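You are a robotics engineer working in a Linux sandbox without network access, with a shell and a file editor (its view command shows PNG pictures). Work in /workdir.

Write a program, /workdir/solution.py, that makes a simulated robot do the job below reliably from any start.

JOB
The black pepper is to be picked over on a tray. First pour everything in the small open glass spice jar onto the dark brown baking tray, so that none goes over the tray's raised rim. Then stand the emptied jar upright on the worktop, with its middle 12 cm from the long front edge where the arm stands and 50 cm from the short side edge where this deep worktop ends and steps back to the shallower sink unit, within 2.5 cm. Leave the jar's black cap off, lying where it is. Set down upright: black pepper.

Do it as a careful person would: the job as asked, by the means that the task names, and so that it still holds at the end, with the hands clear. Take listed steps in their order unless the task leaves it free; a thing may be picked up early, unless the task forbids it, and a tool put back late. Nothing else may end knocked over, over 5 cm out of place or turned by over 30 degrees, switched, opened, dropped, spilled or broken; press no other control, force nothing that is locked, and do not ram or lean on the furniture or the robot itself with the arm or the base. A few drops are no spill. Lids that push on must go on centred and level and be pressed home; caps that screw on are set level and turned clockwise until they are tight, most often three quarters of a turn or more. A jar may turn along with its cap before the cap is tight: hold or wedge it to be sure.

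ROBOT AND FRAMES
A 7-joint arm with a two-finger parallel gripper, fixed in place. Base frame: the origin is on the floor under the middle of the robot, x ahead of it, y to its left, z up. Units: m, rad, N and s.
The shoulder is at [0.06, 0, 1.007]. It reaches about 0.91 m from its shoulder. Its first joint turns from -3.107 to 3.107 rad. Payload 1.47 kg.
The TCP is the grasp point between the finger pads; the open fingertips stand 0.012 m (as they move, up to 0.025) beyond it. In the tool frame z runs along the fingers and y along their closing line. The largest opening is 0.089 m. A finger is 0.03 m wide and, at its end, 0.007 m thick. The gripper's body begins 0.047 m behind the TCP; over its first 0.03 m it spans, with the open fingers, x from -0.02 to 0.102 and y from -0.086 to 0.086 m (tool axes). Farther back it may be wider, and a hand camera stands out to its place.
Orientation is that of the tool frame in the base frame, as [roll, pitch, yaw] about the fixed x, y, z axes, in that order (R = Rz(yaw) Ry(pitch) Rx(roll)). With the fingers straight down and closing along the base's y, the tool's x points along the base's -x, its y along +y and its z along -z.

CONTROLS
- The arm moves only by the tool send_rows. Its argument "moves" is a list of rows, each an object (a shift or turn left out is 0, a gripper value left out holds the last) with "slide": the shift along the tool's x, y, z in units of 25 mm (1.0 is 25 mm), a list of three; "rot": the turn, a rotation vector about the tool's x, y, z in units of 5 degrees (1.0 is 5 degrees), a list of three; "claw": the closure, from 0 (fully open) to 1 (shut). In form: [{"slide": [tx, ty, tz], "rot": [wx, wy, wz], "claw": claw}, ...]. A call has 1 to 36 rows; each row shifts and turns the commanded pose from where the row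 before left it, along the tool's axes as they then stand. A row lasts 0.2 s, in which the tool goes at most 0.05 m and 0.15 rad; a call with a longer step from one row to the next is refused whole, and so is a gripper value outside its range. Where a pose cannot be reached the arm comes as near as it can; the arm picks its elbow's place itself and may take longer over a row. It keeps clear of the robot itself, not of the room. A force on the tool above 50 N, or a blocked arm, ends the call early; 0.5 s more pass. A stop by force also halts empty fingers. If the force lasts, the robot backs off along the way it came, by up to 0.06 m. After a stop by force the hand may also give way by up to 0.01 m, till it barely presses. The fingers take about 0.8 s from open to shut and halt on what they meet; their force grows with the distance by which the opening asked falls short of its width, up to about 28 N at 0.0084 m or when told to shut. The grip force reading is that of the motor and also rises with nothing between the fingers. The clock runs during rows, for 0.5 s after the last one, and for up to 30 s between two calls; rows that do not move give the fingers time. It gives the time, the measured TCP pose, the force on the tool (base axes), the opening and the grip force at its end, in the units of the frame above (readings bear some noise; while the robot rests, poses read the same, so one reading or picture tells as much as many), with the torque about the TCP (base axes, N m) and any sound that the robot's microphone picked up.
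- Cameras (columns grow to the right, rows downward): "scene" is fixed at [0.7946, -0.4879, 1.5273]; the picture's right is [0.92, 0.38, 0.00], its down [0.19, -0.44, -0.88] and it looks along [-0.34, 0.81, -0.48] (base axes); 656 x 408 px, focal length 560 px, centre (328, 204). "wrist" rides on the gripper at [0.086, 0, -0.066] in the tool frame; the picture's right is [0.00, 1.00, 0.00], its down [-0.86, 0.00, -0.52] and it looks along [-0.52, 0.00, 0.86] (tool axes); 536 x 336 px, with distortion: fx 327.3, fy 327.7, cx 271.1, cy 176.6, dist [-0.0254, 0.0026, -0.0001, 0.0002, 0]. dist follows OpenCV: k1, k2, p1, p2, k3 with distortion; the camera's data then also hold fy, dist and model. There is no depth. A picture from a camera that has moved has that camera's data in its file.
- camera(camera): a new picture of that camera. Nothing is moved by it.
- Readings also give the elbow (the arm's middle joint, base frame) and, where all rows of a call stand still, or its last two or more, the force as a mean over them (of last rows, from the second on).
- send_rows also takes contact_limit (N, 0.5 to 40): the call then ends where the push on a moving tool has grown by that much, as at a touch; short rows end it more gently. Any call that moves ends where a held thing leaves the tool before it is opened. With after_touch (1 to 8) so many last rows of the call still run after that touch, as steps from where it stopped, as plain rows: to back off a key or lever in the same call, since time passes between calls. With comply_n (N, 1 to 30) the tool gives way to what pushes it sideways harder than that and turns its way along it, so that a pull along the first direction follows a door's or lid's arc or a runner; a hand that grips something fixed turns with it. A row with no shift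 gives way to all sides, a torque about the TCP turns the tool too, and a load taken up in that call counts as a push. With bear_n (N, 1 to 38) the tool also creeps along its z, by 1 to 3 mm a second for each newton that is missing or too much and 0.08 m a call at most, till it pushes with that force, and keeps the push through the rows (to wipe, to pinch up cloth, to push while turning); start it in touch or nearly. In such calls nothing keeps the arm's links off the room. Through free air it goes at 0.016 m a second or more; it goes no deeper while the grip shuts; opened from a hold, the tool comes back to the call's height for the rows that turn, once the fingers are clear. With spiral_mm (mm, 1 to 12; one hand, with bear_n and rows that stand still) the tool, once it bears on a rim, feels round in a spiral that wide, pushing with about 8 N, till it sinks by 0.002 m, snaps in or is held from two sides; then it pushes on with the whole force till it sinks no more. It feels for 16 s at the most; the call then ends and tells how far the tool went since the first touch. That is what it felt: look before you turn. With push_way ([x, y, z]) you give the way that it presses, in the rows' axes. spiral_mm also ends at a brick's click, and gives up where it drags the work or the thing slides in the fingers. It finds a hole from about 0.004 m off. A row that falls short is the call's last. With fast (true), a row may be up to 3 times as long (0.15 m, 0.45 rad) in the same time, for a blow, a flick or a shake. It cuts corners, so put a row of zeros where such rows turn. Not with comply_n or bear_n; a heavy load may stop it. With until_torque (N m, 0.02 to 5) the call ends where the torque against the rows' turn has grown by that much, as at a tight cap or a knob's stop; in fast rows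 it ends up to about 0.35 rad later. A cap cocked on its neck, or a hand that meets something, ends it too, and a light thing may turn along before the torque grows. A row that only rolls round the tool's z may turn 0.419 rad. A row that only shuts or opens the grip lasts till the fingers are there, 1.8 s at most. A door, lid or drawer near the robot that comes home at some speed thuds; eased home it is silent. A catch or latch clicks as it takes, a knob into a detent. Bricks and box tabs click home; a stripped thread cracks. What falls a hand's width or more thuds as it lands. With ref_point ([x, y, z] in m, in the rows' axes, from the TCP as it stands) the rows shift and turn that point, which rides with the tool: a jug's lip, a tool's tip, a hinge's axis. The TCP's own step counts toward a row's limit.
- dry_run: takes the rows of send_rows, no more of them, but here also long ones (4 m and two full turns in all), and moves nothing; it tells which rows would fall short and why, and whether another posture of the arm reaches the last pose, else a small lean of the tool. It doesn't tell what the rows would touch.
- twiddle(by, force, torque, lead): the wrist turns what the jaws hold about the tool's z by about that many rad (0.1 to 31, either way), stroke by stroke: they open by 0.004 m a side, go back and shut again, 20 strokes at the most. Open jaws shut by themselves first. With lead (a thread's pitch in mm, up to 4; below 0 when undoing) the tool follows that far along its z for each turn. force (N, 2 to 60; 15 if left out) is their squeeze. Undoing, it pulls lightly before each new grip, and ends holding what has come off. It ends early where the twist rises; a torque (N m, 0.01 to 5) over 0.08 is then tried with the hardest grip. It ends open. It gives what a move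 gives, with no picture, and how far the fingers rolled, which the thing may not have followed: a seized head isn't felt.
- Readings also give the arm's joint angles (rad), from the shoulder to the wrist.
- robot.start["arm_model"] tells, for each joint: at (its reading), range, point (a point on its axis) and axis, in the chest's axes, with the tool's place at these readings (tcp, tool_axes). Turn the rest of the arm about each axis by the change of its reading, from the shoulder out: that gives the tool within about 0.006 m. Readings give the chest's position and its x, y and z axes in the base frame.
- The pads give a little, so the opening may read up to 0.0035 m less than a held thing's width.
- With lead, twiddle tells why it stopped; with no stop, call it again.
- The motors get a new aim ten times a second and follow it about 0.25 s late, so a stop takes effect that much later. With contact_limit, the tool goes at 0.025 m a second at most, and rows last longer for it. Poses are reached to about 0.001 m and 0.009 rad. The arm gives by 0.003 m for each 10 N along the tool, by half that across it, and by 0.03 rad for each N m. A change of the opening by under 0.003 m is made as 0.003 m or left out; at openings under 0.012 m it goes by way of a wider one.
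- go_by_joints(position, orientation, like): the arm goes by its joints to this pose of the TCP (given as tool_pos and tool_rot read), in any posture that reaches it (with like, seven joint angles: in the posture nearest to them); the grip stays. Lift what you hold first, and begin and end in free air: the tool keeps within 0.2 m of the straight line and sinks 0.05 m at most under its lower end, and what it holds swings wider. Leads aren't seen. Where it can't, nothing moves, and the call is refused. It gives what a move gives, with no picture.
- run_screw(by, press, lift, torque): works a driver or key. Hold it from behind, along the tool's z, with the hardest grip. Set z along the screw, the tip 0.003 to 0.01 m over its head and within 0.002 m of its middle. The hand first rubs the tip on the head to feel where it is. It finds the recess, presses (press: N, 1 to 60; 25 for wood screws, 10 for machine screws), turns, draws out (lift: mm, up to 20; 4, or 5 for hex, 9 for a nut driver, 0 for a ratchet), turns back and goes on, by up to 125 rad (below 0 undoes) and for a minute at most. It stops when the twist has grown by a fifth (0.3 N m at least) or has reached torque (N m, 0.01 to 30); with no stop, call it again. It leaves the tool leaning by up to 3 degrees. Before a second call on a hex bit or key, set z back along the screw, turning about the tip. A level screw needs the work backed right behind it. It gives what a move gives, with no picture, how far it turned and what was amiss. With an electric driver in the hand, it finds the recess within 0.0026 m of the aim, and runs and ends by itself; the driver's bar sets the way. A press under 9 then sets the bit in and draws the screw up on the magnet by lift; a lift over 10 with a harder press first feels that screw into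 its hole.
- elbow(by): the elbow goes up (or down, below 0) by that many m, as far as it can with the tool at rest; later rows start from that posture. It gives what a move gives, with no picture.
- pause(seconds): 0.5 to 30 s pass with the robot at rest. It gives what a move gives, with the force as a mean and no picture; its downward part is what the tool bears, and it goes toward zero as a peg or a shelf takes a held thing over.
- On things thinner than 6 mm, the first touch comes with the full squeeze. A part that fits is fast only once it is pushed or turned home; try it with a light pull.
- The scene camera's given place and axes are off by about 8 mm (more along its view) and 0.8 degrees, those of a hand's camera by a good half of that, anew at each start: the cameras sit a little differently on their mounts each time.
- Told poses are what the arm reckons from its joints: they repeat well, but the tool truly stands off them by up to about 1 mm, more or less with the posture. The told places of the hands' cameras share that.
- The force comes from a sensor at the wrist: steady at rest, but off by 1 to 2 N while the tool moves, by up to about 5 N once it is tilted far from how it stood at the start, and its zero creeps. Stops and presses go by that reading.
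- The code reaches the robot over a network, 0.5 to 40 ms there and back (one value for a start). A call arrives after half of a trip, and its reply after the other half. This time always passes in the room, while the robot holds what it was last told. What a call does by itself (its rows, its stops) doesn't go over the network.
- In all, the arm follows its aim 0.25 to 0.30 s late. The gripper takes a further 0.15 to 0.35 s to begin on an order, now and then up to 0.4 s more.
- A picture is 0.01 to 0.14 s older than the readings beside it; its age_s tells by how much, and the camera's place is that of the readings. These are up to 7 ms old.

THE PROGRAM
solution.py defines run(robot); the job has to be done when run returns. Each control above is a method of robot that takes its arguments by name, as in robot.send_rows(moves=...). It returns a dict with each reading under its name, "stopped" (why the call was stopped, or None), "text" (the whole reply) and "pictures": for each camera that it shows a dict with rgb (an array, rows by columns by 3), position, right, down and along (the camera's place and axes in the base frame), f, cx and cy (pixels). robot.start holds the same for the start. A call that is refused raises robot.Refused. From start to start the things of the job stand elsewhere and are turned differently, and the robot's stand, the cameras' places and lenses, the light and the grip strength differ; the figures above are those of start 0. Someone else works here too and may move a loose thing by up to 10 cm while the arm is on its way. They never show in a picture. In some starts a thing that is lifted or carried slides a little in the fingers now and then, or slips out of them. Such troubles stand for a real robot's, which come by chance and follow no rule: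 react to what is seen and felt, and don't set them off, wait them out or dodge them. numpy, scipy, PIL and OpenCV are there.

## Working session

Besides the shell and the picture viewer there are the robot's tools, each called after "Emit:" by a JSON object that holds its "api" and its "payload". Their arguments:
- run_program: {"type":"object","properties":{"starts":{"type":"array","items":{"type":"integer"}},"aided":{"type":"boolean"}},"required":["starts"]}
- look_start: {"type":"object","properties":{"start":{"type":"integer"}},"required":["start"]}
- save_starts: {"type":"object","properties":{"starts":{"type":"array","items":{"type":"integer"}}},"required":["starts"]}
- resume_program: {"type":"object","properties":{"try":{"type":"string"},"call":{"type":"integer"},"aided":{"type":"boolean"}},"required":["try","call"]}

Start 0 reads:
time_s: 0.0
tool_pos: [0.3196, -0.0238, 1.2943]
tool_rot: [-3.142, 0.004, -3.142]
contact_force: [0.0, 0.0, 0.0]
ft_torque: [0.0, 0.0, 0.0]
width: 0.0889
grasp_force: 0.1
joint angles: [1.482, -0.719, -0.578, 1.374, -0.52, 2.328, -2.491]
elbow: [0.0742, -0.1619, 1.2559]
chest position: [-0.0, -0.0, 1.0071]
chest axes: [[1.0, 0.0004, 0.0], [-0.0004, 1.0, 0.0], [0.0, 0.0, 1.0]]
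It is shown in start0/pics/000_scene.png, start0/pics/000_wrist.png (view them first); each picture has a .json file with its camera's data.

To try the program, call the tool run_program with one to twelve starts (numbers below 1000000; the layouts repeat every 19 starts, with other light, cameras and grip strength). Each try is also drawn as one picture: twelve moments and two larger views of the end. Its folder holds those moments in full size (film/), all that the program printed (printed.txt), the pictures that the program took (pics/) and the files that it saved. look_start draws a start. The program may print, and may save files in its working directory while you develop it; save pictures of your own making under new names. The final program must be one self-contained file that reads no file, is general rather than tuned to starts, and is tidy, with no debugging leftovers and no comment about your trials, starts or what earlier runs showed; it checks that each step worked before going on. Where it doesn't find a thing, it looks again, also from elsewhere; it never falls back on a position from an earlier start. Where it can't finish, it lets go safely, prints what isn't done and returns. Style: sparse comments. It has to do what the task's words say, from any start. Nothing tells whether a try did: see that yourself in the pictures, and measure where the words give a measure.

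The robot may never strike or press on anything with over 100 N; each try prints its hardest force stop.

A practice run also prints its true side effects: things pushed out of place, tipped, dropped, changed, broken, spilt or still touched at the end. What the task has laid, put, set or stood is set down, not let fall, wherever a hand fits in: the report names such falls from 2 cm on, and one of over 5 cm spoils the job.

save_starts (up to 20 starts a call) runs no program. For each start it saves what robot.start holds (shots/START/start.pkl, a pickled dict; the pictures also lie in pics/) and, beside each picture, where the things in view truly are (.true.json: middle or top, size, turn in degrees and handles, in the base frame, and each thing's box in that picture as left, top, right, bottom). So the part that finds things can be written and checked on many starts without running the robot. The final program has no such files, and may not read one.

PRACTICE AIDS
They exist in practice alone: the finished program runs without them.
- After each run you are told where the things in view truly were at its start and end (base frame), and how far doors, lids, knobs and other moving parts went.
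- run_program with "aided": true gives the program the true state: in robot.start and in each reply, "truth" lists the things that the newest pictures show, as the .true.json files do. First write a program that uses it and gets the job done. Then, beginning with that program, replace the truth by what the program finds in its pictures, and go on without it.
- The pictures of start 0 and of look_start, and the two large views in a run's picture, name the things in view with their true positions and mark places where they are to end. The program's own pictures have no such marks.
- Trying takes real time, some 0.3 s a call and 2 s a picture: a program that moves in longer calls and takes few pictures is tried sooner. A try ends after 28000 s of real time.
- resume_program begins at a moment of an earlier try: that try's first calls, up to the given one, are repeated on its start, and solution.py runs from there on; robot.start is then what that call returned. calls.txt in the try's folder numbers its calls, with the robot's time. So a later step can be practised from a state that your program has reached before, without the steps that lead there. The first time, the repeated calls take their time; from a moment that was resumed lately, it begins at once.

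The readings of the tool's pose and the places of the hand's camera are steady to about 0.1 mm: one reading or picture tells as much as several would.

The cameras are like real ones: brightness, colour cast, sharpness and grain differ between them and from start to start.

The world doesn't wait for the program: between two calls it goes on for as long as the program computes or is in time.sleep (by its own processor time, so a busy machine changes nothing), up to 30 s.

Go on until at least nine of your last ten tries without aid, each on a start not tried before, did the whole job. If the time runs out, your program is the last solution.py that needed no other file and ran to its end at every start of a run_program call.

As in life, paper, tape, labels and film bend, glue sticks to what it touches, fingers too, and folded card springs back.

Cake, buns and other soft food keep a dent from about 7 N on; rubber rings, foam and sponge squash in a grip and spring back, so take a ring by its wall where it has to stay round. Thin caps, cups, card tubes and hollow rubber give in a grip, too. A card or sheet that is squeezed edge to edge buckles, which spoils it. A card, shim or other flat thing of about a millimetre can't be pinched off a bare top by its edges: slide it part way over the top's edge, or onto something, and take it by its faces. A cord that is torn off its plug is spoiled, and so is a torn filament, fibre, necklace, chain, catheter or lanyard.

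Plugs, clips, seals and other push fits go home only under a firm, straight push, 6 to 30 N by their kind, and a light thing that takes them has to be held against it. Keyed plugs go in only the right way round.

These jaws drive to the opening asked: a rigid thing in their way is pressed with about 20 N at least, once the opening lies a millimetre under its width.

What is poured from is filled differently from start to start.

```bash
cd /workdir; ls -laR . | head -50; cat start0/pics/*.json
```

```text
.:
total 16
drwxr-xr-x  4 agent agent 4096 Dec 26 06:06 .
drwxr-xr-x 22 root  root  4096 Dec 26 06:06 ..
drwxr-xr-x  2 agent agent 4096 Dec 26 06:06 pics
drwxr-xr-x  3 agent agent 4096 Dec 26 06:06 start0

./pics:
total 8
drwxr-xr-x 2 agent agent 4096 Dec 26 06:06 .
drwxr-xr-x 4 agent agent 4096 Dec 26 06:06 ..

./start0:
total 12
drwxr-xr-x 3 agent agent 4096 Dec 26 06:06 .
drwxr-xr-x 4 agent agent 4096 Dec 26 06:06 ..
drwxr-xr-x 2 agent agent 4096 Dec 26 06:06 pics

./start0/pics:
total 668
drwxr-xr-x 2 agent agent   4096 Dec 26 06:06 .
drwxr-xr-x 3 agent agent   4096 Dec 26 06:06 ..
-rw-r--r-- 1 agent agent    197 Jan  1  1970 000_scene.json
-rw-r--r-- 1 agent agent 413182 Jan  1  1970 000_scene.png
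-rw-r--r-- 1 agent agent    275 Jan  1  1970 000_wrist.json
-rw-r--r-- 1 agent agent 252497 Jan  1  1970 000_wrist.png
{"position": [0.7946, -0.4879, 1.5273], "right": [0.9231, 0.3846, 0.0], "down": [0.1851, -0.4442, -0.8766], "along": [-0.3372, 0.8092, -0.4812], "f": 560.5, "cx": 328.0, "cy": 204.0, "age_s": 0.04}{"position": [0.2328, -0.0239, 1.361], "right": [0.0007, 1.0, 0.0002], "down": [0.8543, -0.0008, 0.5198], "along": [0.5198, -0.0002, -0.8543], "f": 327.3, "cx": 271.1, "cy": 176.6, "fy": 327.7, "dist": [-0.0254, 0.0026, -0.0001, 0.0002, 0], "model": "radial", "age_s": 0.055}
```

View /workdir/start0/pics/000_scene.png

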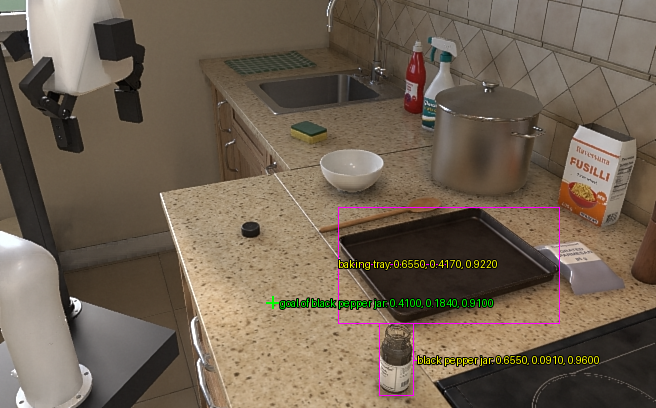

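View /workdir/start0/pics/000_wrist.png

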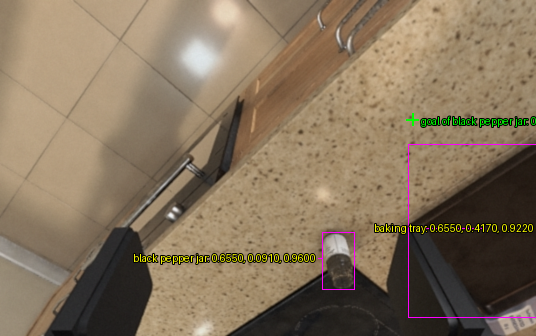

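Emit:
{"api": "save_starts", "payload": {"starts": [0,1,2,3,4,5,6,7,8,9,10,11,12,13,14,15,16,17,18,19]}}

```text
shots/0: start.pkl, pics/000_scene.true.json, pics/000_wrist.true.json
shots/1: start.pkl, pics/000_scene.true.json, pics/000_wrist.true.json
shots/2: start.pkl, pics/000_scene.true.json, pics/000_wrist.true.json
shots/3: start.pkl, pics/000_scene.true.json, pics/000_wrist.true.json
shots/4: start.pkl, pics/000_scene.true.json, pics/000_wrist.true.json
shots/5: start.pkl, pics/000_scene.true.json, pics/000_wrist.true.json
shots/6: start.pkl, pics/000_scene.true.json, pics/000_wrist.true.json
shots/7: start.pkl, pics/000_scene.true.json, pics/000_wrist.true.json
shots/8: start.pkl, pics/000_scene.true.json, pics/000_wrist.true.json
shots/9: start.pkl, pics/000_scene.true.json, pics/000_wrist.true.json
shots/10: start.pkl, pics/000_scene.true.json, pics/000_wrist.true.json
shots/11: start.pkl, pics/000_scene.true.json, pics/000_wrist.true.json
shots/12: start.pkl, pics/000_scene.true.json, pics/000_wrist.true.json
shots/13: start.pkl, pics/000_scene.true.json, pics/000_wrist.true.json
shots/14: start.pkl, pics/000_scene.true.json, pics/000_wrist.true.json
shots/15: start.pkl, pics/000_scene.true.json, pics/000_wrist.true.json
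shots/16: start.pkl, pics/000_scene.true.json, pics/000_wrist.true.json
shots/17: start.pkl, pics/000_scene.true.json, pics/000_wrist.true.json
shots/18: start.pkl, pics/000_scene.true.json, pics/000_wrist.true.json
shots/19: start.pkl, pics/000_scene.true.json, pics/000_wrist.true.json
```

```bash
cd /workdir; ls -R shots | head -30; nproc; free -g; python3 -c "import cv2, scipy, numpy, sys; print(cv2.__version__, scipy.__version__, numpy.__version__, sys.version)"; pip list 2>/dev/null
```

```text
shots:
0
1
10
11
12
13
14
15
16
17
18
19
2
3
4
5
6
7
8
9

shots/0:
pics
start.pkl

shots/0/pics:
000_scene.json
000_scene.png
000_scene.true.json
2
               total        used        free      shared  buff/cache   available
Mem:               3           0           3           0           0           3
Swap:              0           0           0
4.12.0 1.16.1 2.3.5 3.13.15 (main, Aug  5 2026, 12:25:43) [GCC 15.3.0]
```

```bash
cd /workdir; cat shots/0/pics/*.true.json; echo; python3 -c "
import pickle
d=pickle.load(open('shots/0/start.pkl','rb'))
for k,v in d.items():
    if k=='pictures':
        for c,p in v.items():
            print(c,{a:(b.shape if hasattr(b,'shape') and a=='rgb' else b) for a,b in p.items()})
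    else: print(k,repr(v))
"
mkdir -p dev; cat > dev/mont.py <<'E'
import cv2,numpy as np,sys
def mont(files,out,cols=3,scale=1.0):
    ims=[cv2.imread(f) for f in files]
    ims=[cv2.resize(i,None,fx=scale,fy=scale,interpolation=cv2.INTER_AREA if scale<1 else cv2.INTER_CUBIC) for i in ims]
    h=max(i.shape[0] for i in ims);w=max(i.shape[1] for i in ims)
    rows=(len(ims)+cols-1)//cols
    M=np.zeros((rows*h,cols*w,3),np.uint8)
    for k,(i,f) in enumerate(zip(ims,files)):
        i=i.copy();cv2.putText(i,f[-34:],(3,12),0,0.4,(0,255,255),1)
        M[k//cols*h:k//cols*h+i.shape[0],k%cols*w:k%cols*w+i.shape[1]]=i
    cv2.imwrite(out,M)
if __name__=='__main__':
    mont(sys.argv[4:],sys.argv[1],int(sys.argv[2]),float(sys.argv[3]))
E
python3 dev/mont.py dev/a.png 3 1 $(for i in 0 1 2 3 4 5 6 7 8; do echo shots/$i/pics/000_scene.png; done)
python3 dev/mont.py dev/b.png 3 1 $(for i in 9 10 11 12 13 14 15 16 17 18 19; do echo shots/$i/pics/000_scene.png; done)
python3 dev/mont.py dev/c.png 4 0.9 $(for i in $(seq 0 19); do echo shots/$i/pics/000_wrist.png; done)
```

```text
{"time_s": 0.0, "things": [{"name": "black pepper jar", "centre": [0.655, 0.091, 0.96], "size": [0.043, 0.043, 0.1], "yaw": -33.0, "tilt": 0, "foot_top_z": [0.91, 1.01], "box": [379, 323, 413, 395]}, {"name": "baking tray", "centre": [0.655, 0.417, 0.922], "size": [0.25, 0.33, 0.024], "yaw": -45.0, "tilt": 0, "foot_top_z": [0.91, 0.934], "box": [338, 207, 559, 323]}, {"name": "front ledge", "top": [0.912, -0.29, 0.91], "size": [1.5, 0.25], "yaw": -45.0}]}{"time_s": 0.0, "things": [{"name": "black pepper jar", "centre": [0.655, 0.091, 0.96], "size": [0.043, 0.043, 0.1], "yaw": -33.0, "tilt": 0, "foot_top_z": [0.91, 1.01], "box": [322, 232, 354, 289]}, {"name": "baking tray", "centre": [0.655, 0.417, 0.922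], "size": [0.25, 0.33, 0.024], "yaw": -45.0, "tilt": 0, "foot_top_z": [0.91, 0.934], "box": [408, 144, 559, 317]}, {"name": "front ledge", "top": [0.912, -0.29, 0.91], "size": [1.5, 0.25], "yaw": -45.0}]}
stopped None
text 'time_s: 0.0\ntool_pos: [0.3196, -0.0238, 1.2943]\ntool_rot: [-3.142, 0.004, -3.142]\ncontact_force: [0.0, 0.0, 0.0]\nft_torque: [0.0, 0.0, 0.0]\nwidth: 0.0889\ngrasp_force: 0.1\njoint angles: [1.482, -0.719, -0.578, 1.374, -0.52, 2.328, -2.491]\nelbow: [0.0742, -0.1619, 1.2559]\nchest position: [-0.0, -0.0, 1.0071]\nchest axes: [[1.0, 0.0004, 0.0], [-0.0004, 1.0, 0.0], [0.0, 0.0, 1.0]]'
time_s 0.0
tool_pos [0.3196, -0.0238, 1.2943]
tool_rot [-3.142, 0.004, -3.142]
contact_force [0.0, 0.0, 0.0]
ft_torque [0.0, 0.0, 0.0]
width 0.0889
grasp_force 0.1
joint angles [1.482, -0.719, -0.578, 1.374, -0.52, 2.328, -2.491]
elbow [0.0742, -0.1619, 1.2559]
chest position [-0.0, -0.0, 1.0071]
chest axes [[1.0, 0.0004, 0.0], [-0.0004, 1.0, 0.0], [0.0, 0.0, 1.0]]
scene {'position': array([ 0.7946, -0.4879,  1.5273]), 'right': array([0.9231, 0.3846, 0.    ]), 'down': array([ 0.1851, -0.4442, -0.8766]), 'along': array([-0.3372,  0.8092, -0.4812]), 'f': 560.5, 'cx': 328.0, 'cy': 204.0, 'age_s': 0.04, 'rgb': (408, 656, 3)}
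wrist {'position': array([ 0.2328, -0.0239,  1.361 ]), 'right': array([7.e-04, 1.e+00, 2.e-04]), 'down': array([ 8.543e-01, -8.000e-04,  5.198e-01]), 'along': array([ 5.198e-01, -2.000e-04, -8.543e-01]), 'f': 327.3, 'cx': 271.1, 'cy': 176.6, 'fy': 327.7, 'dist': array([-0.0254,  0.0026, -0.0001,  0.0002,  0.    ]), 'model': 'radial', 'age_s': 0.055, 'rgb': (336, 536, 3)}
arm_model {'at': [1.48178, -0.7189, -0.57805, 1.3734, -0.52081, 2.32775, -2.49111], 'range': [[-3.05433, 3.05433], [-2.02458, 2.05949], [-3.05433, 3.05433], [-0.05236, 3.15905], [-3.05433, 3.05433], [-1.65806, 3.10669], [-3.05433, 3.05433]], 'point': [[0.06, 0.0, 0.0], [0.06, 0.0, 0.0], [0.0428, -0.1922, 0.2205], [0.0744, -0.1618, 0.2494], [0.2584, -0.07, 0.5341], [0.2584, -0.07, 0.5341], [0.3192, -0.024, 0.4372]], 'axis': [[0.0, 0.0, 1.0], [-0.996, 0.0889, 0.0], [-0.0585, -0.656, 0.7525], [-0.7977, 0.484, 0.3598], [0.5771, 0.4392, 0.6885], [-0.6048, 0.7964, -0.0012], [0.0027, 0.0006, -1.0]], 'slides': [False, False, False, False, False, False, False], 'tcp': [0.3196, -0.0239, 0.2874], 'tool_axes': [[-1.0, 0.001, -0.0027], [0.001, 1.0, 0.0006], [0.0027, 0.0006, -1.0]]}
```

View /workdir/dev/a.png

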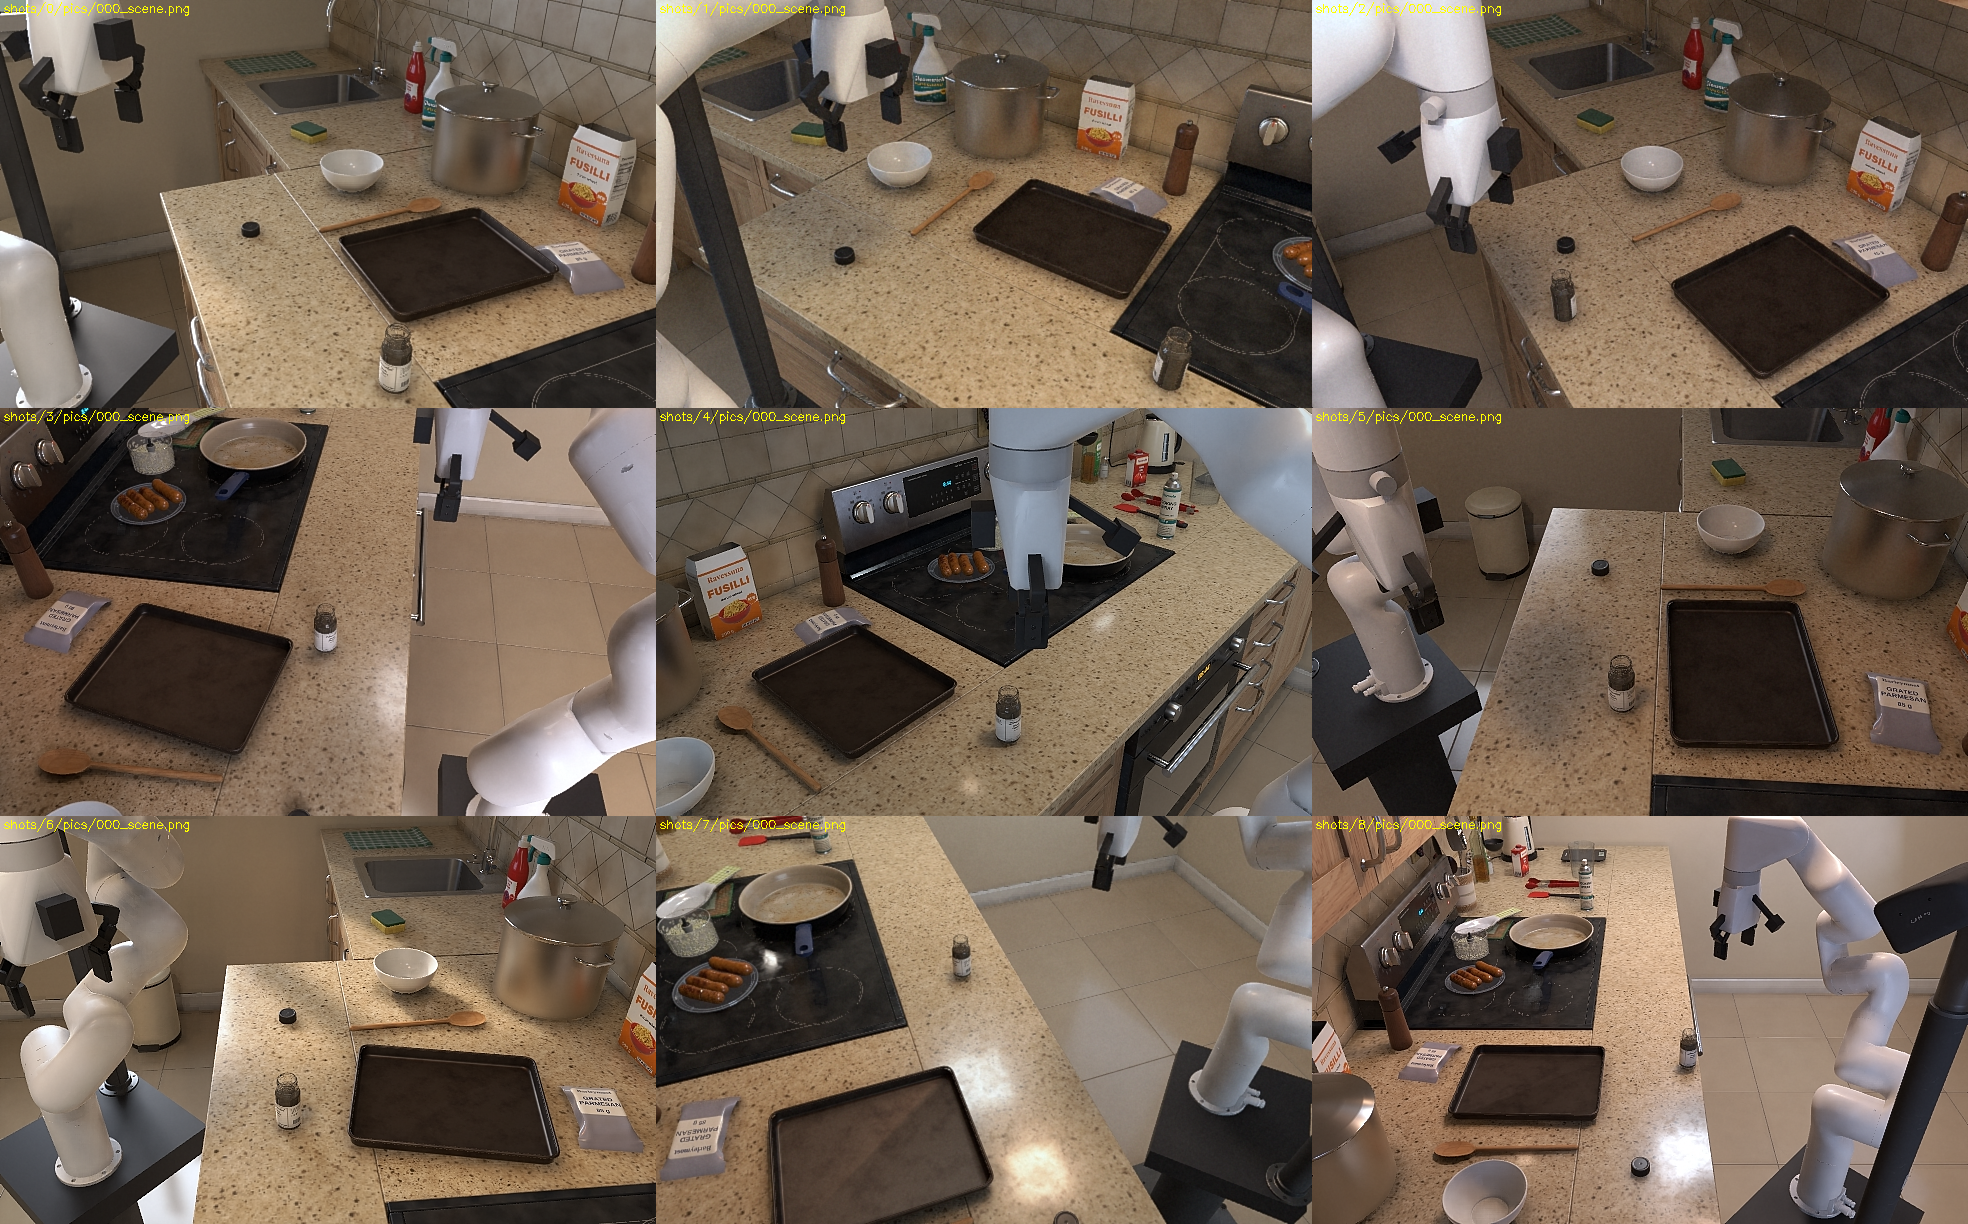

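View /workdir/dev/b.png

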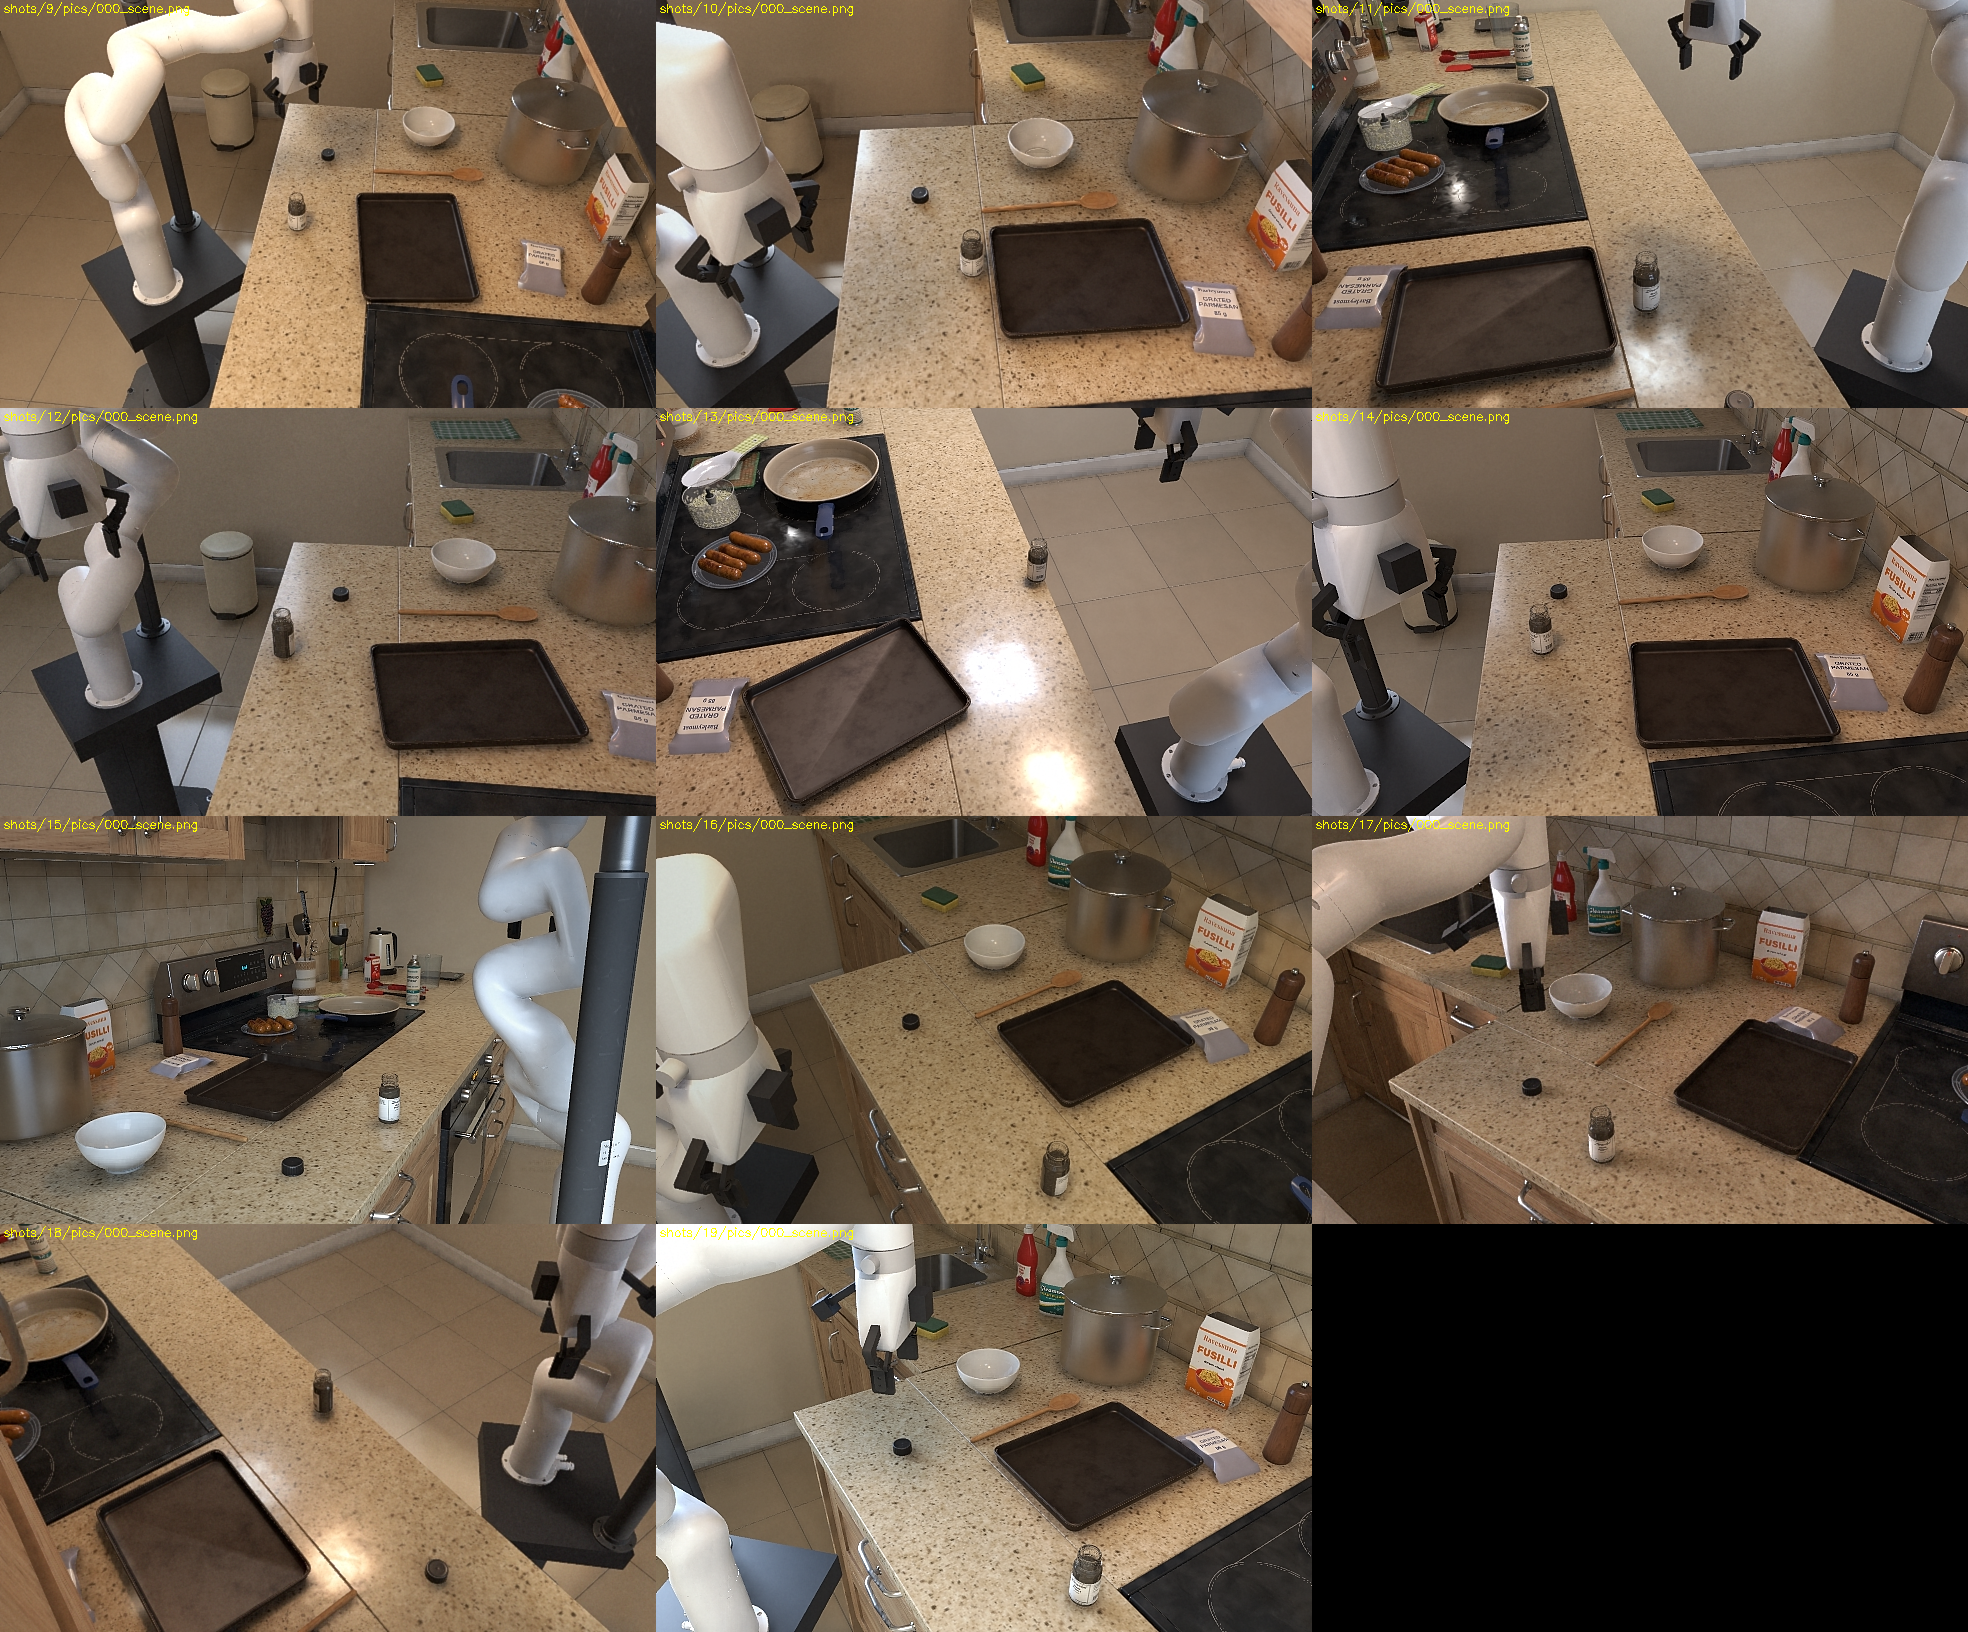

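View /workdir/dev/c.png

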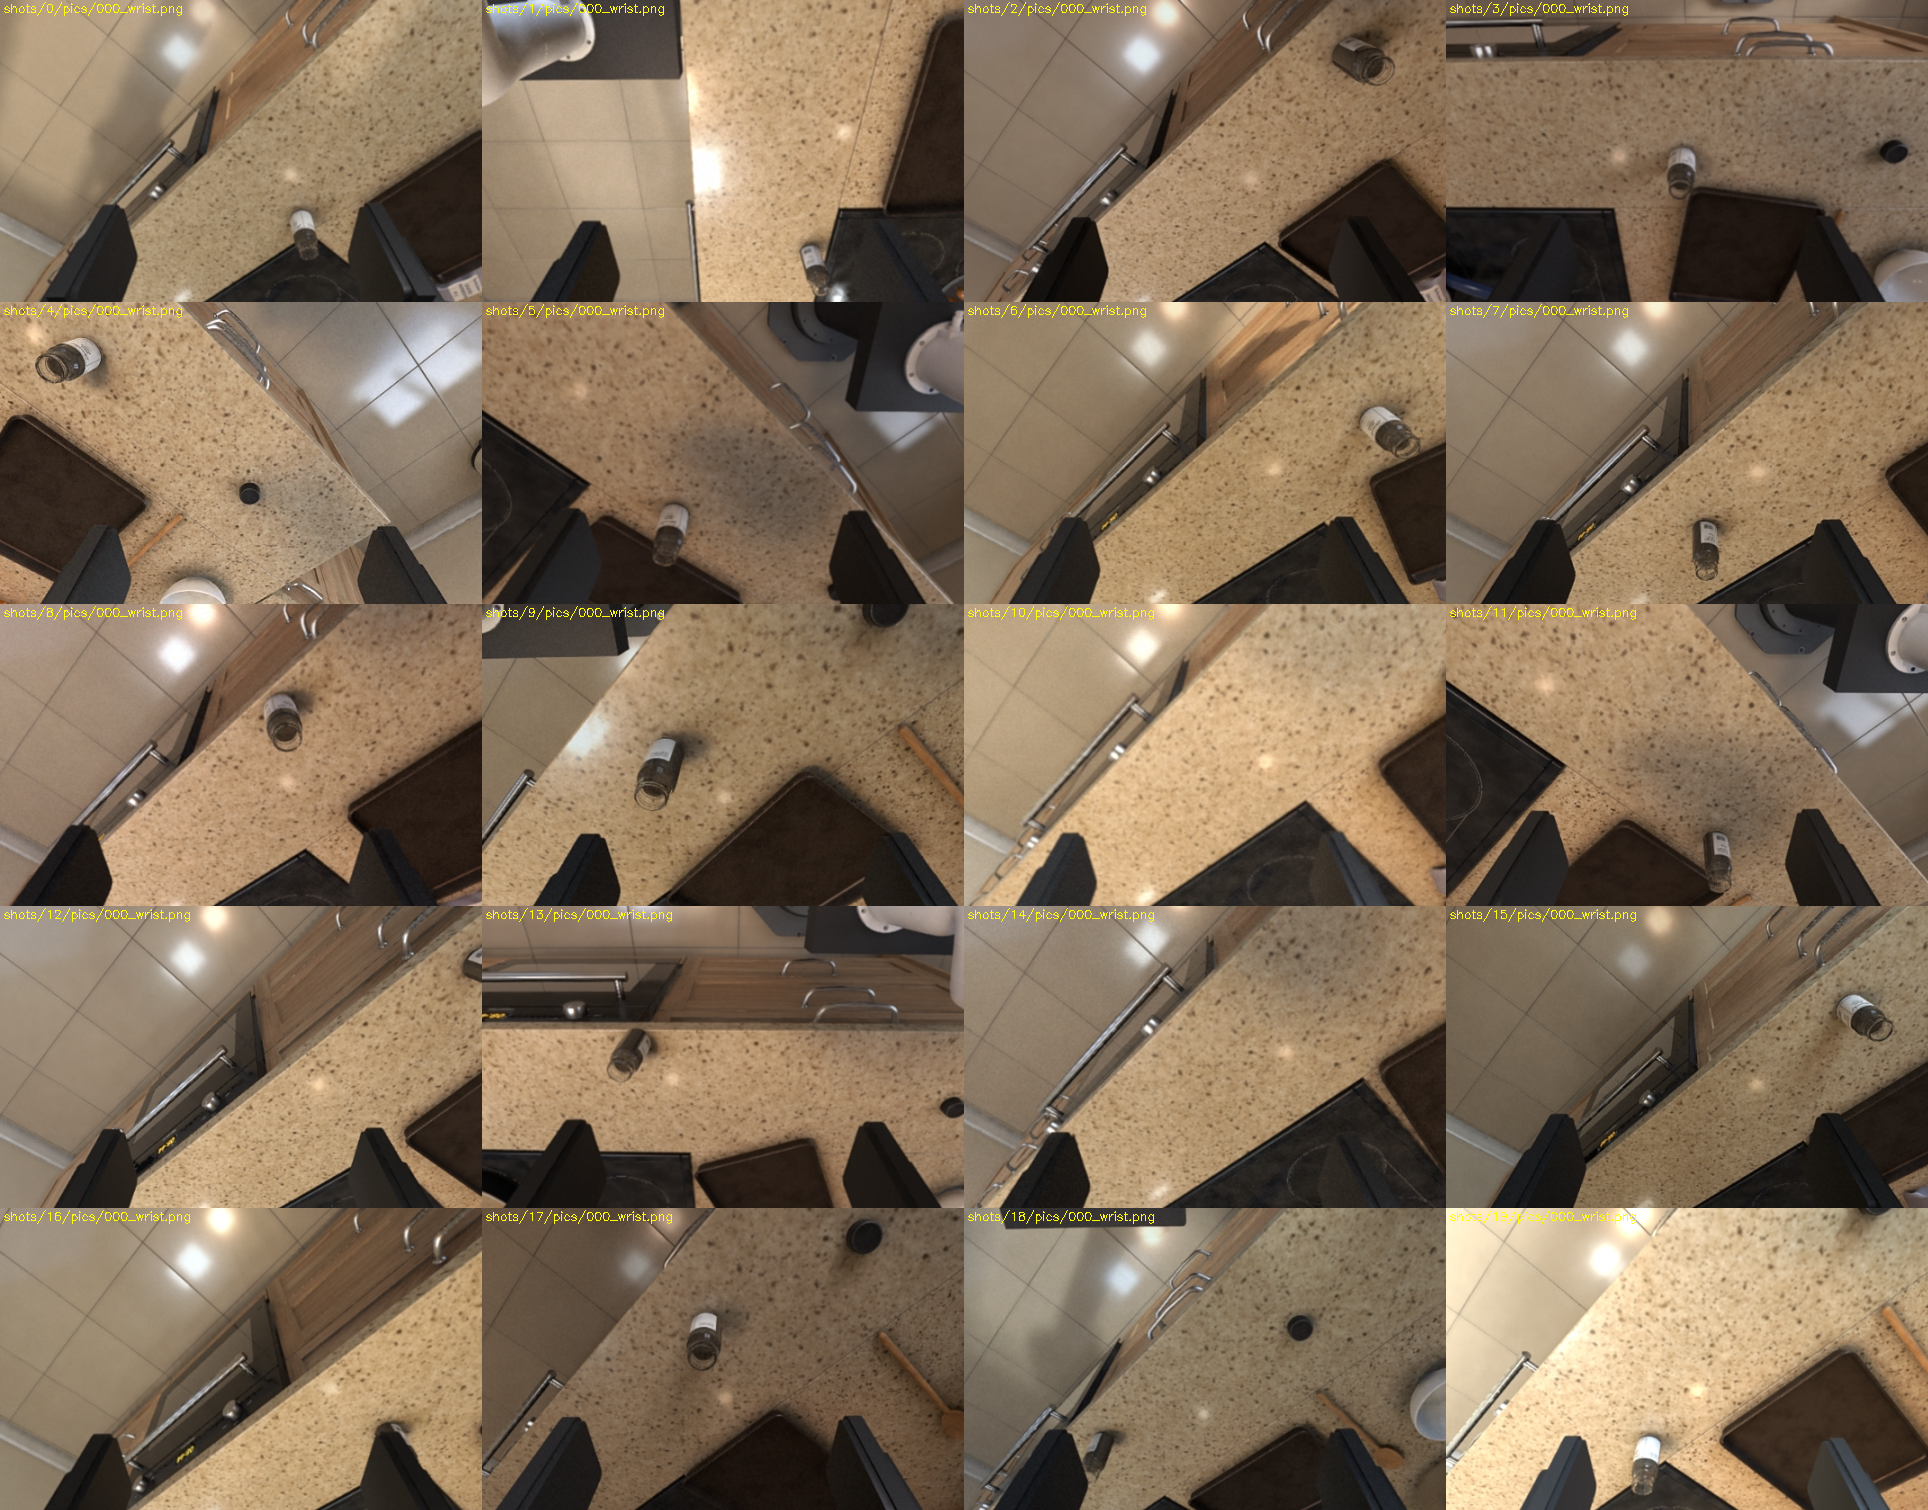

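```bash
cd /workdir; cat > dev/tab.py <<'E'
import json,pickle,numpy as np,sys
for s in range(20):
    d=pickle.load(open(f'shots/{s}/start.pkl','rb'))
    T={}
    for c in('scene','wrist'):
        for t in json.load(open(f'shots/{s}/pics/000_{c}.true.json'))['things']: T[t['name']]=t
    L=T.get('front ledge');J=T['black pepper jar'];Y=T['baking tray']
    print(s,'tool',d['tool_pos'],d['tool_rot'],'q',d['joint angles'], 'chest',d['chest position'])
    print('   names',list(T),'ledge',L and (L['top'],L['yaw'],L['size']),'jar',J['centre'],J['size'],'tray',Y['centre'],Y['size'],Y['yaw'])
    if L:
        a=np.radians(L['yaw']);u=np.array([np.cos(a),np.sin(a)]);v=np.array([-u[1],u[0]]);c=np.array(L['top'][:2])-0.75*u-0.125*v
        f=lambda p:np.round([(np.array(p[:2])-c)@u,(np.array(p[:2])-c)@v],3)
        print('   corner',c.round(3),'goal',(c+.5*u+.12*v).round(3),'kitchen: robot',f([0.06,0]),'jar',f(J['centre']),'tray',f(Y['centre']),Y['yaw']-L['yaw'],'cam',f(d['pictures']['scene']['position']),d['pictures']['scene']['position'][2])
E
python3 dev/tab.py
```

```text
0 tool [0.3196, -0.0238, 1.2943] [-3.142, 0.004, -3.142] q [1.482, -0.719, -0.578, 1.374, -0.52, 2.328, -2.491] chest [-0.0, -0.0, 1.0071]
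   names ['black pepper jar', 'baking tray', 'front ledge'] ledge ([0.912, -0.29, 0.91], -45.0, [1.5, 0.25]) jar [0.655, 0.091, 0.96] [0.043, 0.043, 0.1] tray [0.655, 0.417, 0.922] [0.25, 0.33, 0.024] -45.0
   corner [0.293 0.152] goal [ 0.732 -0.117] kitchen: robot [-0.058 -0.272] jar [0.299 0.213] tray [0.068 0.443] 0.0 cam [ 0.807 -0.098] 1.5273
1 tool [0.0706, 0.3129, 1.2863] [3.14, 0.0, 3.142] q [1.534, -0.274, 0.002, 1.354, 0.0, 2.059, -1.606] chest [0.0001, -0.0, 1.007]
   names ['black pepper jar', 'baking tray', 'lid'] ledge None jar [0.482, 0.49, 0.96] [0.043, 0.043, 0.1] tray [0.191, 0.726, 0.922] [0.25, 0.33, 0.024] -88.0
2 tool [0.3578, 0.0397, 1.2799] [-3.141, 0.0, 3.141] q [1.264, -0.487, -0.623, 1.405, -0.326, 2.119, -2.618] chest [0.0001, 0.0, 1.0069]
   names ['black pepper jar', 'baking tray'] ledge None jar [0.361, 0.233, 0.96] [0.043, 0.043, 0.1] tray [0.739, 0.376, 0.922] [0.25, 0.33, 0.024] -42.0
3 tool [0.2396, -0.2123, 1.2824] [3.141, -0.002, -3.14] q [-0.866, -0.386, 0.0, 1.461, -0.002, 2.068, 2.272] chest [-0.0001, 0.0, 1.0072]
   names ['black pepper jar', 'baking tray', 'front ledge'] ledge ([0.39, -0.8, 0.91], -90.0, [1.5, 0.25]) jar [0.413, -0.23, 0.96] [0.043, 0.043, 0.1] tray [0.655, -0.117, 0.922] [0.25, 0.33, 0.024] -100.0
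   corner [ 0.265 -0.05 ] goal [ 0.385 -0.55 ] kitchen: robot [-0.05  -0.205] jar [0.18  0.148] tray [0.067 0.39 ] -10.0 cam [-0.544  0.052] 1.7171
4 tool [0.3051, -0.096, 1.2929] [3.14, 0.004, -3.138] q [-0.665, -0.414, 0.161, 1.435, 0.079, 2.114, 2.66] chest [0.0001, -0.0001, 1.007]
   names ['black pepper jar', 'baking tray', 'front ledge', 'lid'] ledge ([-0.113, -0.735, 0.91], -135.0, [1.5, 0.25]) jar [0.303, -0.325, 0.96] [0.043, 0.043, 0.1] tray [0.594, -0.478, 0.922] [0.25, 0.33, 0.024] -135.0
   corner [ 0.329 -0.116] goal [ 0.06  -0.555] kitchen: robot [ 0.108 -0.272] jar [0.166 0.129] tray [0.068 0.443] 0.0 cam [-0.397 -0.348] 1.5909
5 tool [0.0278, -0.3906, 1.2212] [3.141, 0.0, -3.141] q [-1.644, -0.161, -0.007, 1.47, -0.002, 1.833, 1.491] chest [0.0001, -0.0002, 1.007]
   names ['black pepper jar', 'baking tray'] ledge None jar [0.276, -0.469, 0.96] [0.043, 0.043, 0.1] tray [0.48, -0.551, 0.922] [0.25, 0.33, 0.024] 137.0
6 tool [0.3173, -0.0441, 1.27] [-3.142, 0.0, 3.142] q [-1.887, -0.866, 0.552, 1.487, 0.593, 2.347, 2.073] chest [0.0001, -0.0001, 1.007]
   names ['black pepper jar', 'baking tray', 'front ledge'] ledge ([0.841, -0.219, 0.91], -45.0, [1.5, 0.25]) jar [0.413, 0.216, 0.96] [0.043, 0.043, 0.1] tray [0.598, 0.433, 0.922] [0.25, 0.33, 0.024] 123.0
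   corner [0.222 0.223] goal [ 0.661 -0.046] kitchen: robot [ 0.043 -0.272] jar [0.14 0.13] tray [0.117 0.414] 168.0 cam [0.851 0.138] 1.6088
7 tool [0.3909, 0.0262, 1.2338] [3.142, 0.0, -3.142] q [1.546, -0.674, -0.759, 1.546, -0.508, 2.061, -2.491] chest [-0.0002, -0.0001, 1.0071]
   names ['black pepper jar', 'baking tray', 'front ledge'] ledge ([0.912, -0.148, 0.91], -45.0, [1.5, 0.25]) jar [0.684, 0.054, 0.96] [0.043, 0.043, 0.1] tray [0.592, 0.537, 0.922] [0.25, 0.33, 0.024] -45.0
   corner [0.293 0.294] goal [0.732 0.025] kitchen: robot [ 0.043 -0.373] jar [0.446 0.107] tray [0.039 0.383] 0.0 cam [-0.429  0.345] 1.6773
8 tool [0.3896, -0.0436, 1.2476] [-3.142, 0.0, -3.142] q [1.813, -0.92, -0.693, 1.421, -0.785, 2.34, -2.402] chest [0.0001, 0.0, 1.0067]
   names ['black pepper jar', 'baking tray', 'front ledge'] ledge ([0.948, -0.325, 0.91], -45.0, [1.5, 0.25]) jar [0.457, 0.01, 0.96] [0.043, 0.043, 0.1] tray [0.667, 0.338, 0.922] [0.25, 0.33, 0.024] 134.0
   corner [0.329 0.117] goal [ 0.768 -0.152] kitchen: robot [-0.108 -0.273] jar [0.166 0.015] tray [0.082 0.395] 179.0 cam [-0.962  0.145] 1.7965
9 tool [0.1511, 0.401, 1.1851] [-3.142, 0.0, -3.14] q [1.333, -0.152, 0.012, 1.574, 0.002, 1.719, -1.798] chest [-0.0002, 0.0001, 1.0071]
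   names ['black pepper jar', 'baking tray', 'lid', 'top pan unit pan drawer'] ledge None jar [0.249, 0.318, 0.96] [0.043, 0.043, 0.1] tray [0.478, 0.488, 0.922] [0.25, 0.33, 0.024] -129.0
10 tool [0.4056, 0.0131, 1.2511] [-3.14, -0.002, -3.14] q [1.548, -0.586, -0.834, 1.422, -0.49, 2.086, -2.594] chest [-0.0001, -0.0, 1.007]
   names ['black pepper jar', 'baking tray', 'front ledge'] ledge ([0.842, -0.219, 0.91], -45.0, [1.5, 0.25]) jar [0.411, 0.367, 0.96] [0.043, 0.043, 0.1] tray [0.584, 0.488, 0.922] [0.25, 0.33, 0.024] -45.0
   corner [0.223 0.223] goal [ 0.662 -0.046] kitchen: robot [ 0.042 -0.273] jar [0.031 0.235] tray [0.068 0.442] 0.0 cam [0.705 0.19 ] 1.7537
11 tool [0.073, -0.4247, 1.219] [-3.14, 0.0, -3.142] q [-1.538, -0.051, -0.002, 1.361, 0.0, 1.829, 1.602] chest [0.0001, -0.0001, 1.007]
   names ['black pepper jar', 'baking tray', 'front ledge'] ledge ([-0.184, -0.806, 0.91], -135.0, [1.5, 0.25]) jar [0.374, -0.368, 0.96] [0.043, 0.043, 0.1] tray [0.523, -0.549, 0.922] [0.25, 0.33, 0.024] -135.0
   corner [ 0.258 -0.187] goal [-0.011 -0.626] kitchen: robot [ 0.008 -0.272] jar [0.046 0.21 ] tray [0.068 0.443] 0.0 cam [-0.622  0.373] 1.5481
12 tool [0.3868, -0.0625, 1.2514] [3.141, 0.0, -3.14] q [-1.747, -0.665, 0.782, 1.452, 0.538, 2.128, 2.361] chest [0.0, 0.0001, 1.0071]
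   names ['black pepper jar', 'baking tray', 'front ledge'] ledge ([0.948, -0.183, 0.91], -45.0, [1.5, 0.25]) jar [0.379, 0.263, 0.96] [0.043, 0.043, 0.1] tray [0.693, 0.449, 0.922] [0.25, 0.33, 0.024] -37.0
   corner [0.329 0.259] goal [ 0.768 -0.01 ] kitchen: robot [-0.007 -0.374] jar [0.032 0.038] tray [0.123 0.392] 8.0 cam [0.873 0.218] 1.6103
13 tool [0.1332, -0.2915, 1.2805] [3.141, 0.0, 3.141] q [-1.311, -0.326, -0.009, 1.421, -0.003, 2.047, 1.82] chest [0.0001, -0.0001, 1.007]
   names ['black pepper jar', 'baking tray', 'front ledge'] ledge ([0.39, -0.8, 0.91], -90.0, [1.5, 0.25]) jar [0.267, -0.437, 0.96] [0.043, 0.043, 0.1] tray [0.676, -0.184, 0.922] [0.25, 0.33, 0.024] -69.0
   corner [ 0.265 -0.05 ] goal [ 0.385 -0.55 ] kitchen: robot [-0.05  -0.205] jar [0.387 0.002] tray [0.134 0.411] 21.0 cam [-0.467  0.317] 1.7673
14 tool [0.3571, 0.0466, 1.2357] [3.141, 0.0, -3.14] q [1.564, -0.735, -0.658, 1.611, -0.492, 2.093, -2.361] chest [-0.0001, -0.0001, 1.007]
   names ['black pepper jar', 'baking tray', 'front ledge', 'oven mode dial'] ledge ([0.735, -0.113, 0.91], -45.0, [1.5, 0.25]) jar [0.198, 0.389, 0.96] [0.043, 0.043, 0.1] tray [0.546, 0.504, 0.922] [0.25, 0.33, 0.024] -49.0
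   corner [0.116 0.329] goal [0.555 0.06 ] kitchen: robot [ 0.193 -0.272] jar [0.015 0.1  ] tray [0.18  0.428] -4.0 cam [0.898 0.16 ] 1.6281
15 tool [0.3139, -0.0632, 1.3023] [3.138, -0.002, 3.14] q [-1.641, -0.613, 0.588, 1.337, 0.436, 2.29, 2.299] chest [0.0001, -0.0, 1.0071]
   names ['black pepper jar', 'baking tray', 'front ledge'] ledge ([0.912, -0.219, 0.91], -45.0, [1.5, 0.25]) jar [0.396, 0.2, 0.96] [0.043, 0.043, 0.1] tray [0.661, 0.393, 0.922] [0.25, 0.33, 0.024] -136.0
   corner [0.293 0.223] goal [ 0.732 -0.046] kitchen: robot [-0.007 -0.323] jar [0.089 0.056] tray [0.14 0.38] -91.0 cam [-0.948 -0.31 ] 1.4091
16 tool [0.3781, -0.1023, 1.2398] [3.142, 0.0, 3.14] q [-1.766, -0.639, 0.771, 1.513, 0.49, 2.063, 2.286] chest [0.0, 0.0, 1.0069]
   names ['black pepper jar', 'baking tray', 'front ledge'] ledge ([0.948, -0.184, 0.91], -45.0, [1.5, 0.25]) jar [0.665, 0.156, 0.96] [0.043, 0.043, 0.1] tray [0.69, 0.523, 0.922] [0.25, 0.33, 0.024] -45.0
   corner [0.329 0.258] goal [ 0.768 -0.011] kitchen: robot [-0.008 -0.373] jar [0.309 0.165] tray [0.068 0.442] 0.0 cam [ 0.692 -0.192] 1.7155
17 tool [0.3302, 0.2354, 1.2397] [3.141, 0.0, -3.14] q [0.73, -0.237, -0.01, 1.484, -0.002, 1.895, -2.424] chest [0.0001, 0.0001, 1.0071]
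   names ['black pepper jar', 'baking tray', 'lid'] ledge None jar [0.416, 0.212, 0.96] [0.043, 0.043, 0.1] tray [0.766, 0.355, 0.922] [0.25, 0.33, 0.024] 136.0
18 tool [0.1866, 0.2603, 1.2951] [-3.141, 0.0, -3.14] q [1.131, -0.321, -0.009, 1.361, -0.003, 2.101, -2.021] chest [-0.0, 0.0002, 1.007]
   names ['black pepper jar', 'baking tray', 'front ledge', 'lid'] ledge ([0.948, -0.254, 0.91], -45.0, [1.5, 0.25]) jar [0.546, 0.043, 0.96] [0.043, 0.043, 0.1] tray [0.709, 0.414, 0.922] [0.25, 0.33, 0.024] -136.0
   corner [0.329 0.188] goal [ 0.768 -0.081] kitchen: robot [-0.058 -0.323] jar [0.256 0.051] tray [0.109 0.428] -91.0 cam [-0.438  0.559] 1.7775
19 tool [0.3528, 0.1692, 1.2326] [3.14, 0.0, -3.14] q [1.23, -0.375, -0.48, 1.573, -0.18, 1.899, -2.423] chest [0.0001, 0.0002, 1.0071]
   names ['black pepper jar', 'baking tray', 'front ledge', 'lid'] ledge ([0.912, -0.29, 0.91], -45.0, [1.5, 0.25]) jar [0.655, 0.091, 0.96] [0.043, 0.043, 0.1] tray [0.655, 0.417, 0.922] [0.25, 0.33, 0.024] -45.0
   corner [0.293 0.152] goal [ 0.732 -0.117] kitchen: robot [-0.058 -0.272] jar [0.299 0.213] tray [0.068 0.443] 0.0 cam [ 0.67  -0.197] 1.6254
```

Emit:
{"api": "look_start", "payload": {"start": 1}}

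```text
time_s: 0.0
tool_pos: [0.0706, 0.3129, 1.2863]
tool_rot: [3.14, 0.0, 3.142]
contact_force: [0.0, 0.0, 0.0]
ft_torque: [0.0, 0.0, 0.0]
width: 0.0888
grasp_force: 0.0
joint angles: [1.534, -0.274, 0.002, 1.354, 0.0, 2.059, -1.606]
elbow: [0.0588, -0.0292, 1.3031]
chest position: [0.0001, -0.0, 1.007]
chest axes: [[1.0, 0.0, 0.0], [0.0, 1.0, 0.0], [0.0, 0.0, 1.0]]
pictures: runs/002_start1/pics/000_scene.png, runs/002_start1/pics/000_wrist.png
```

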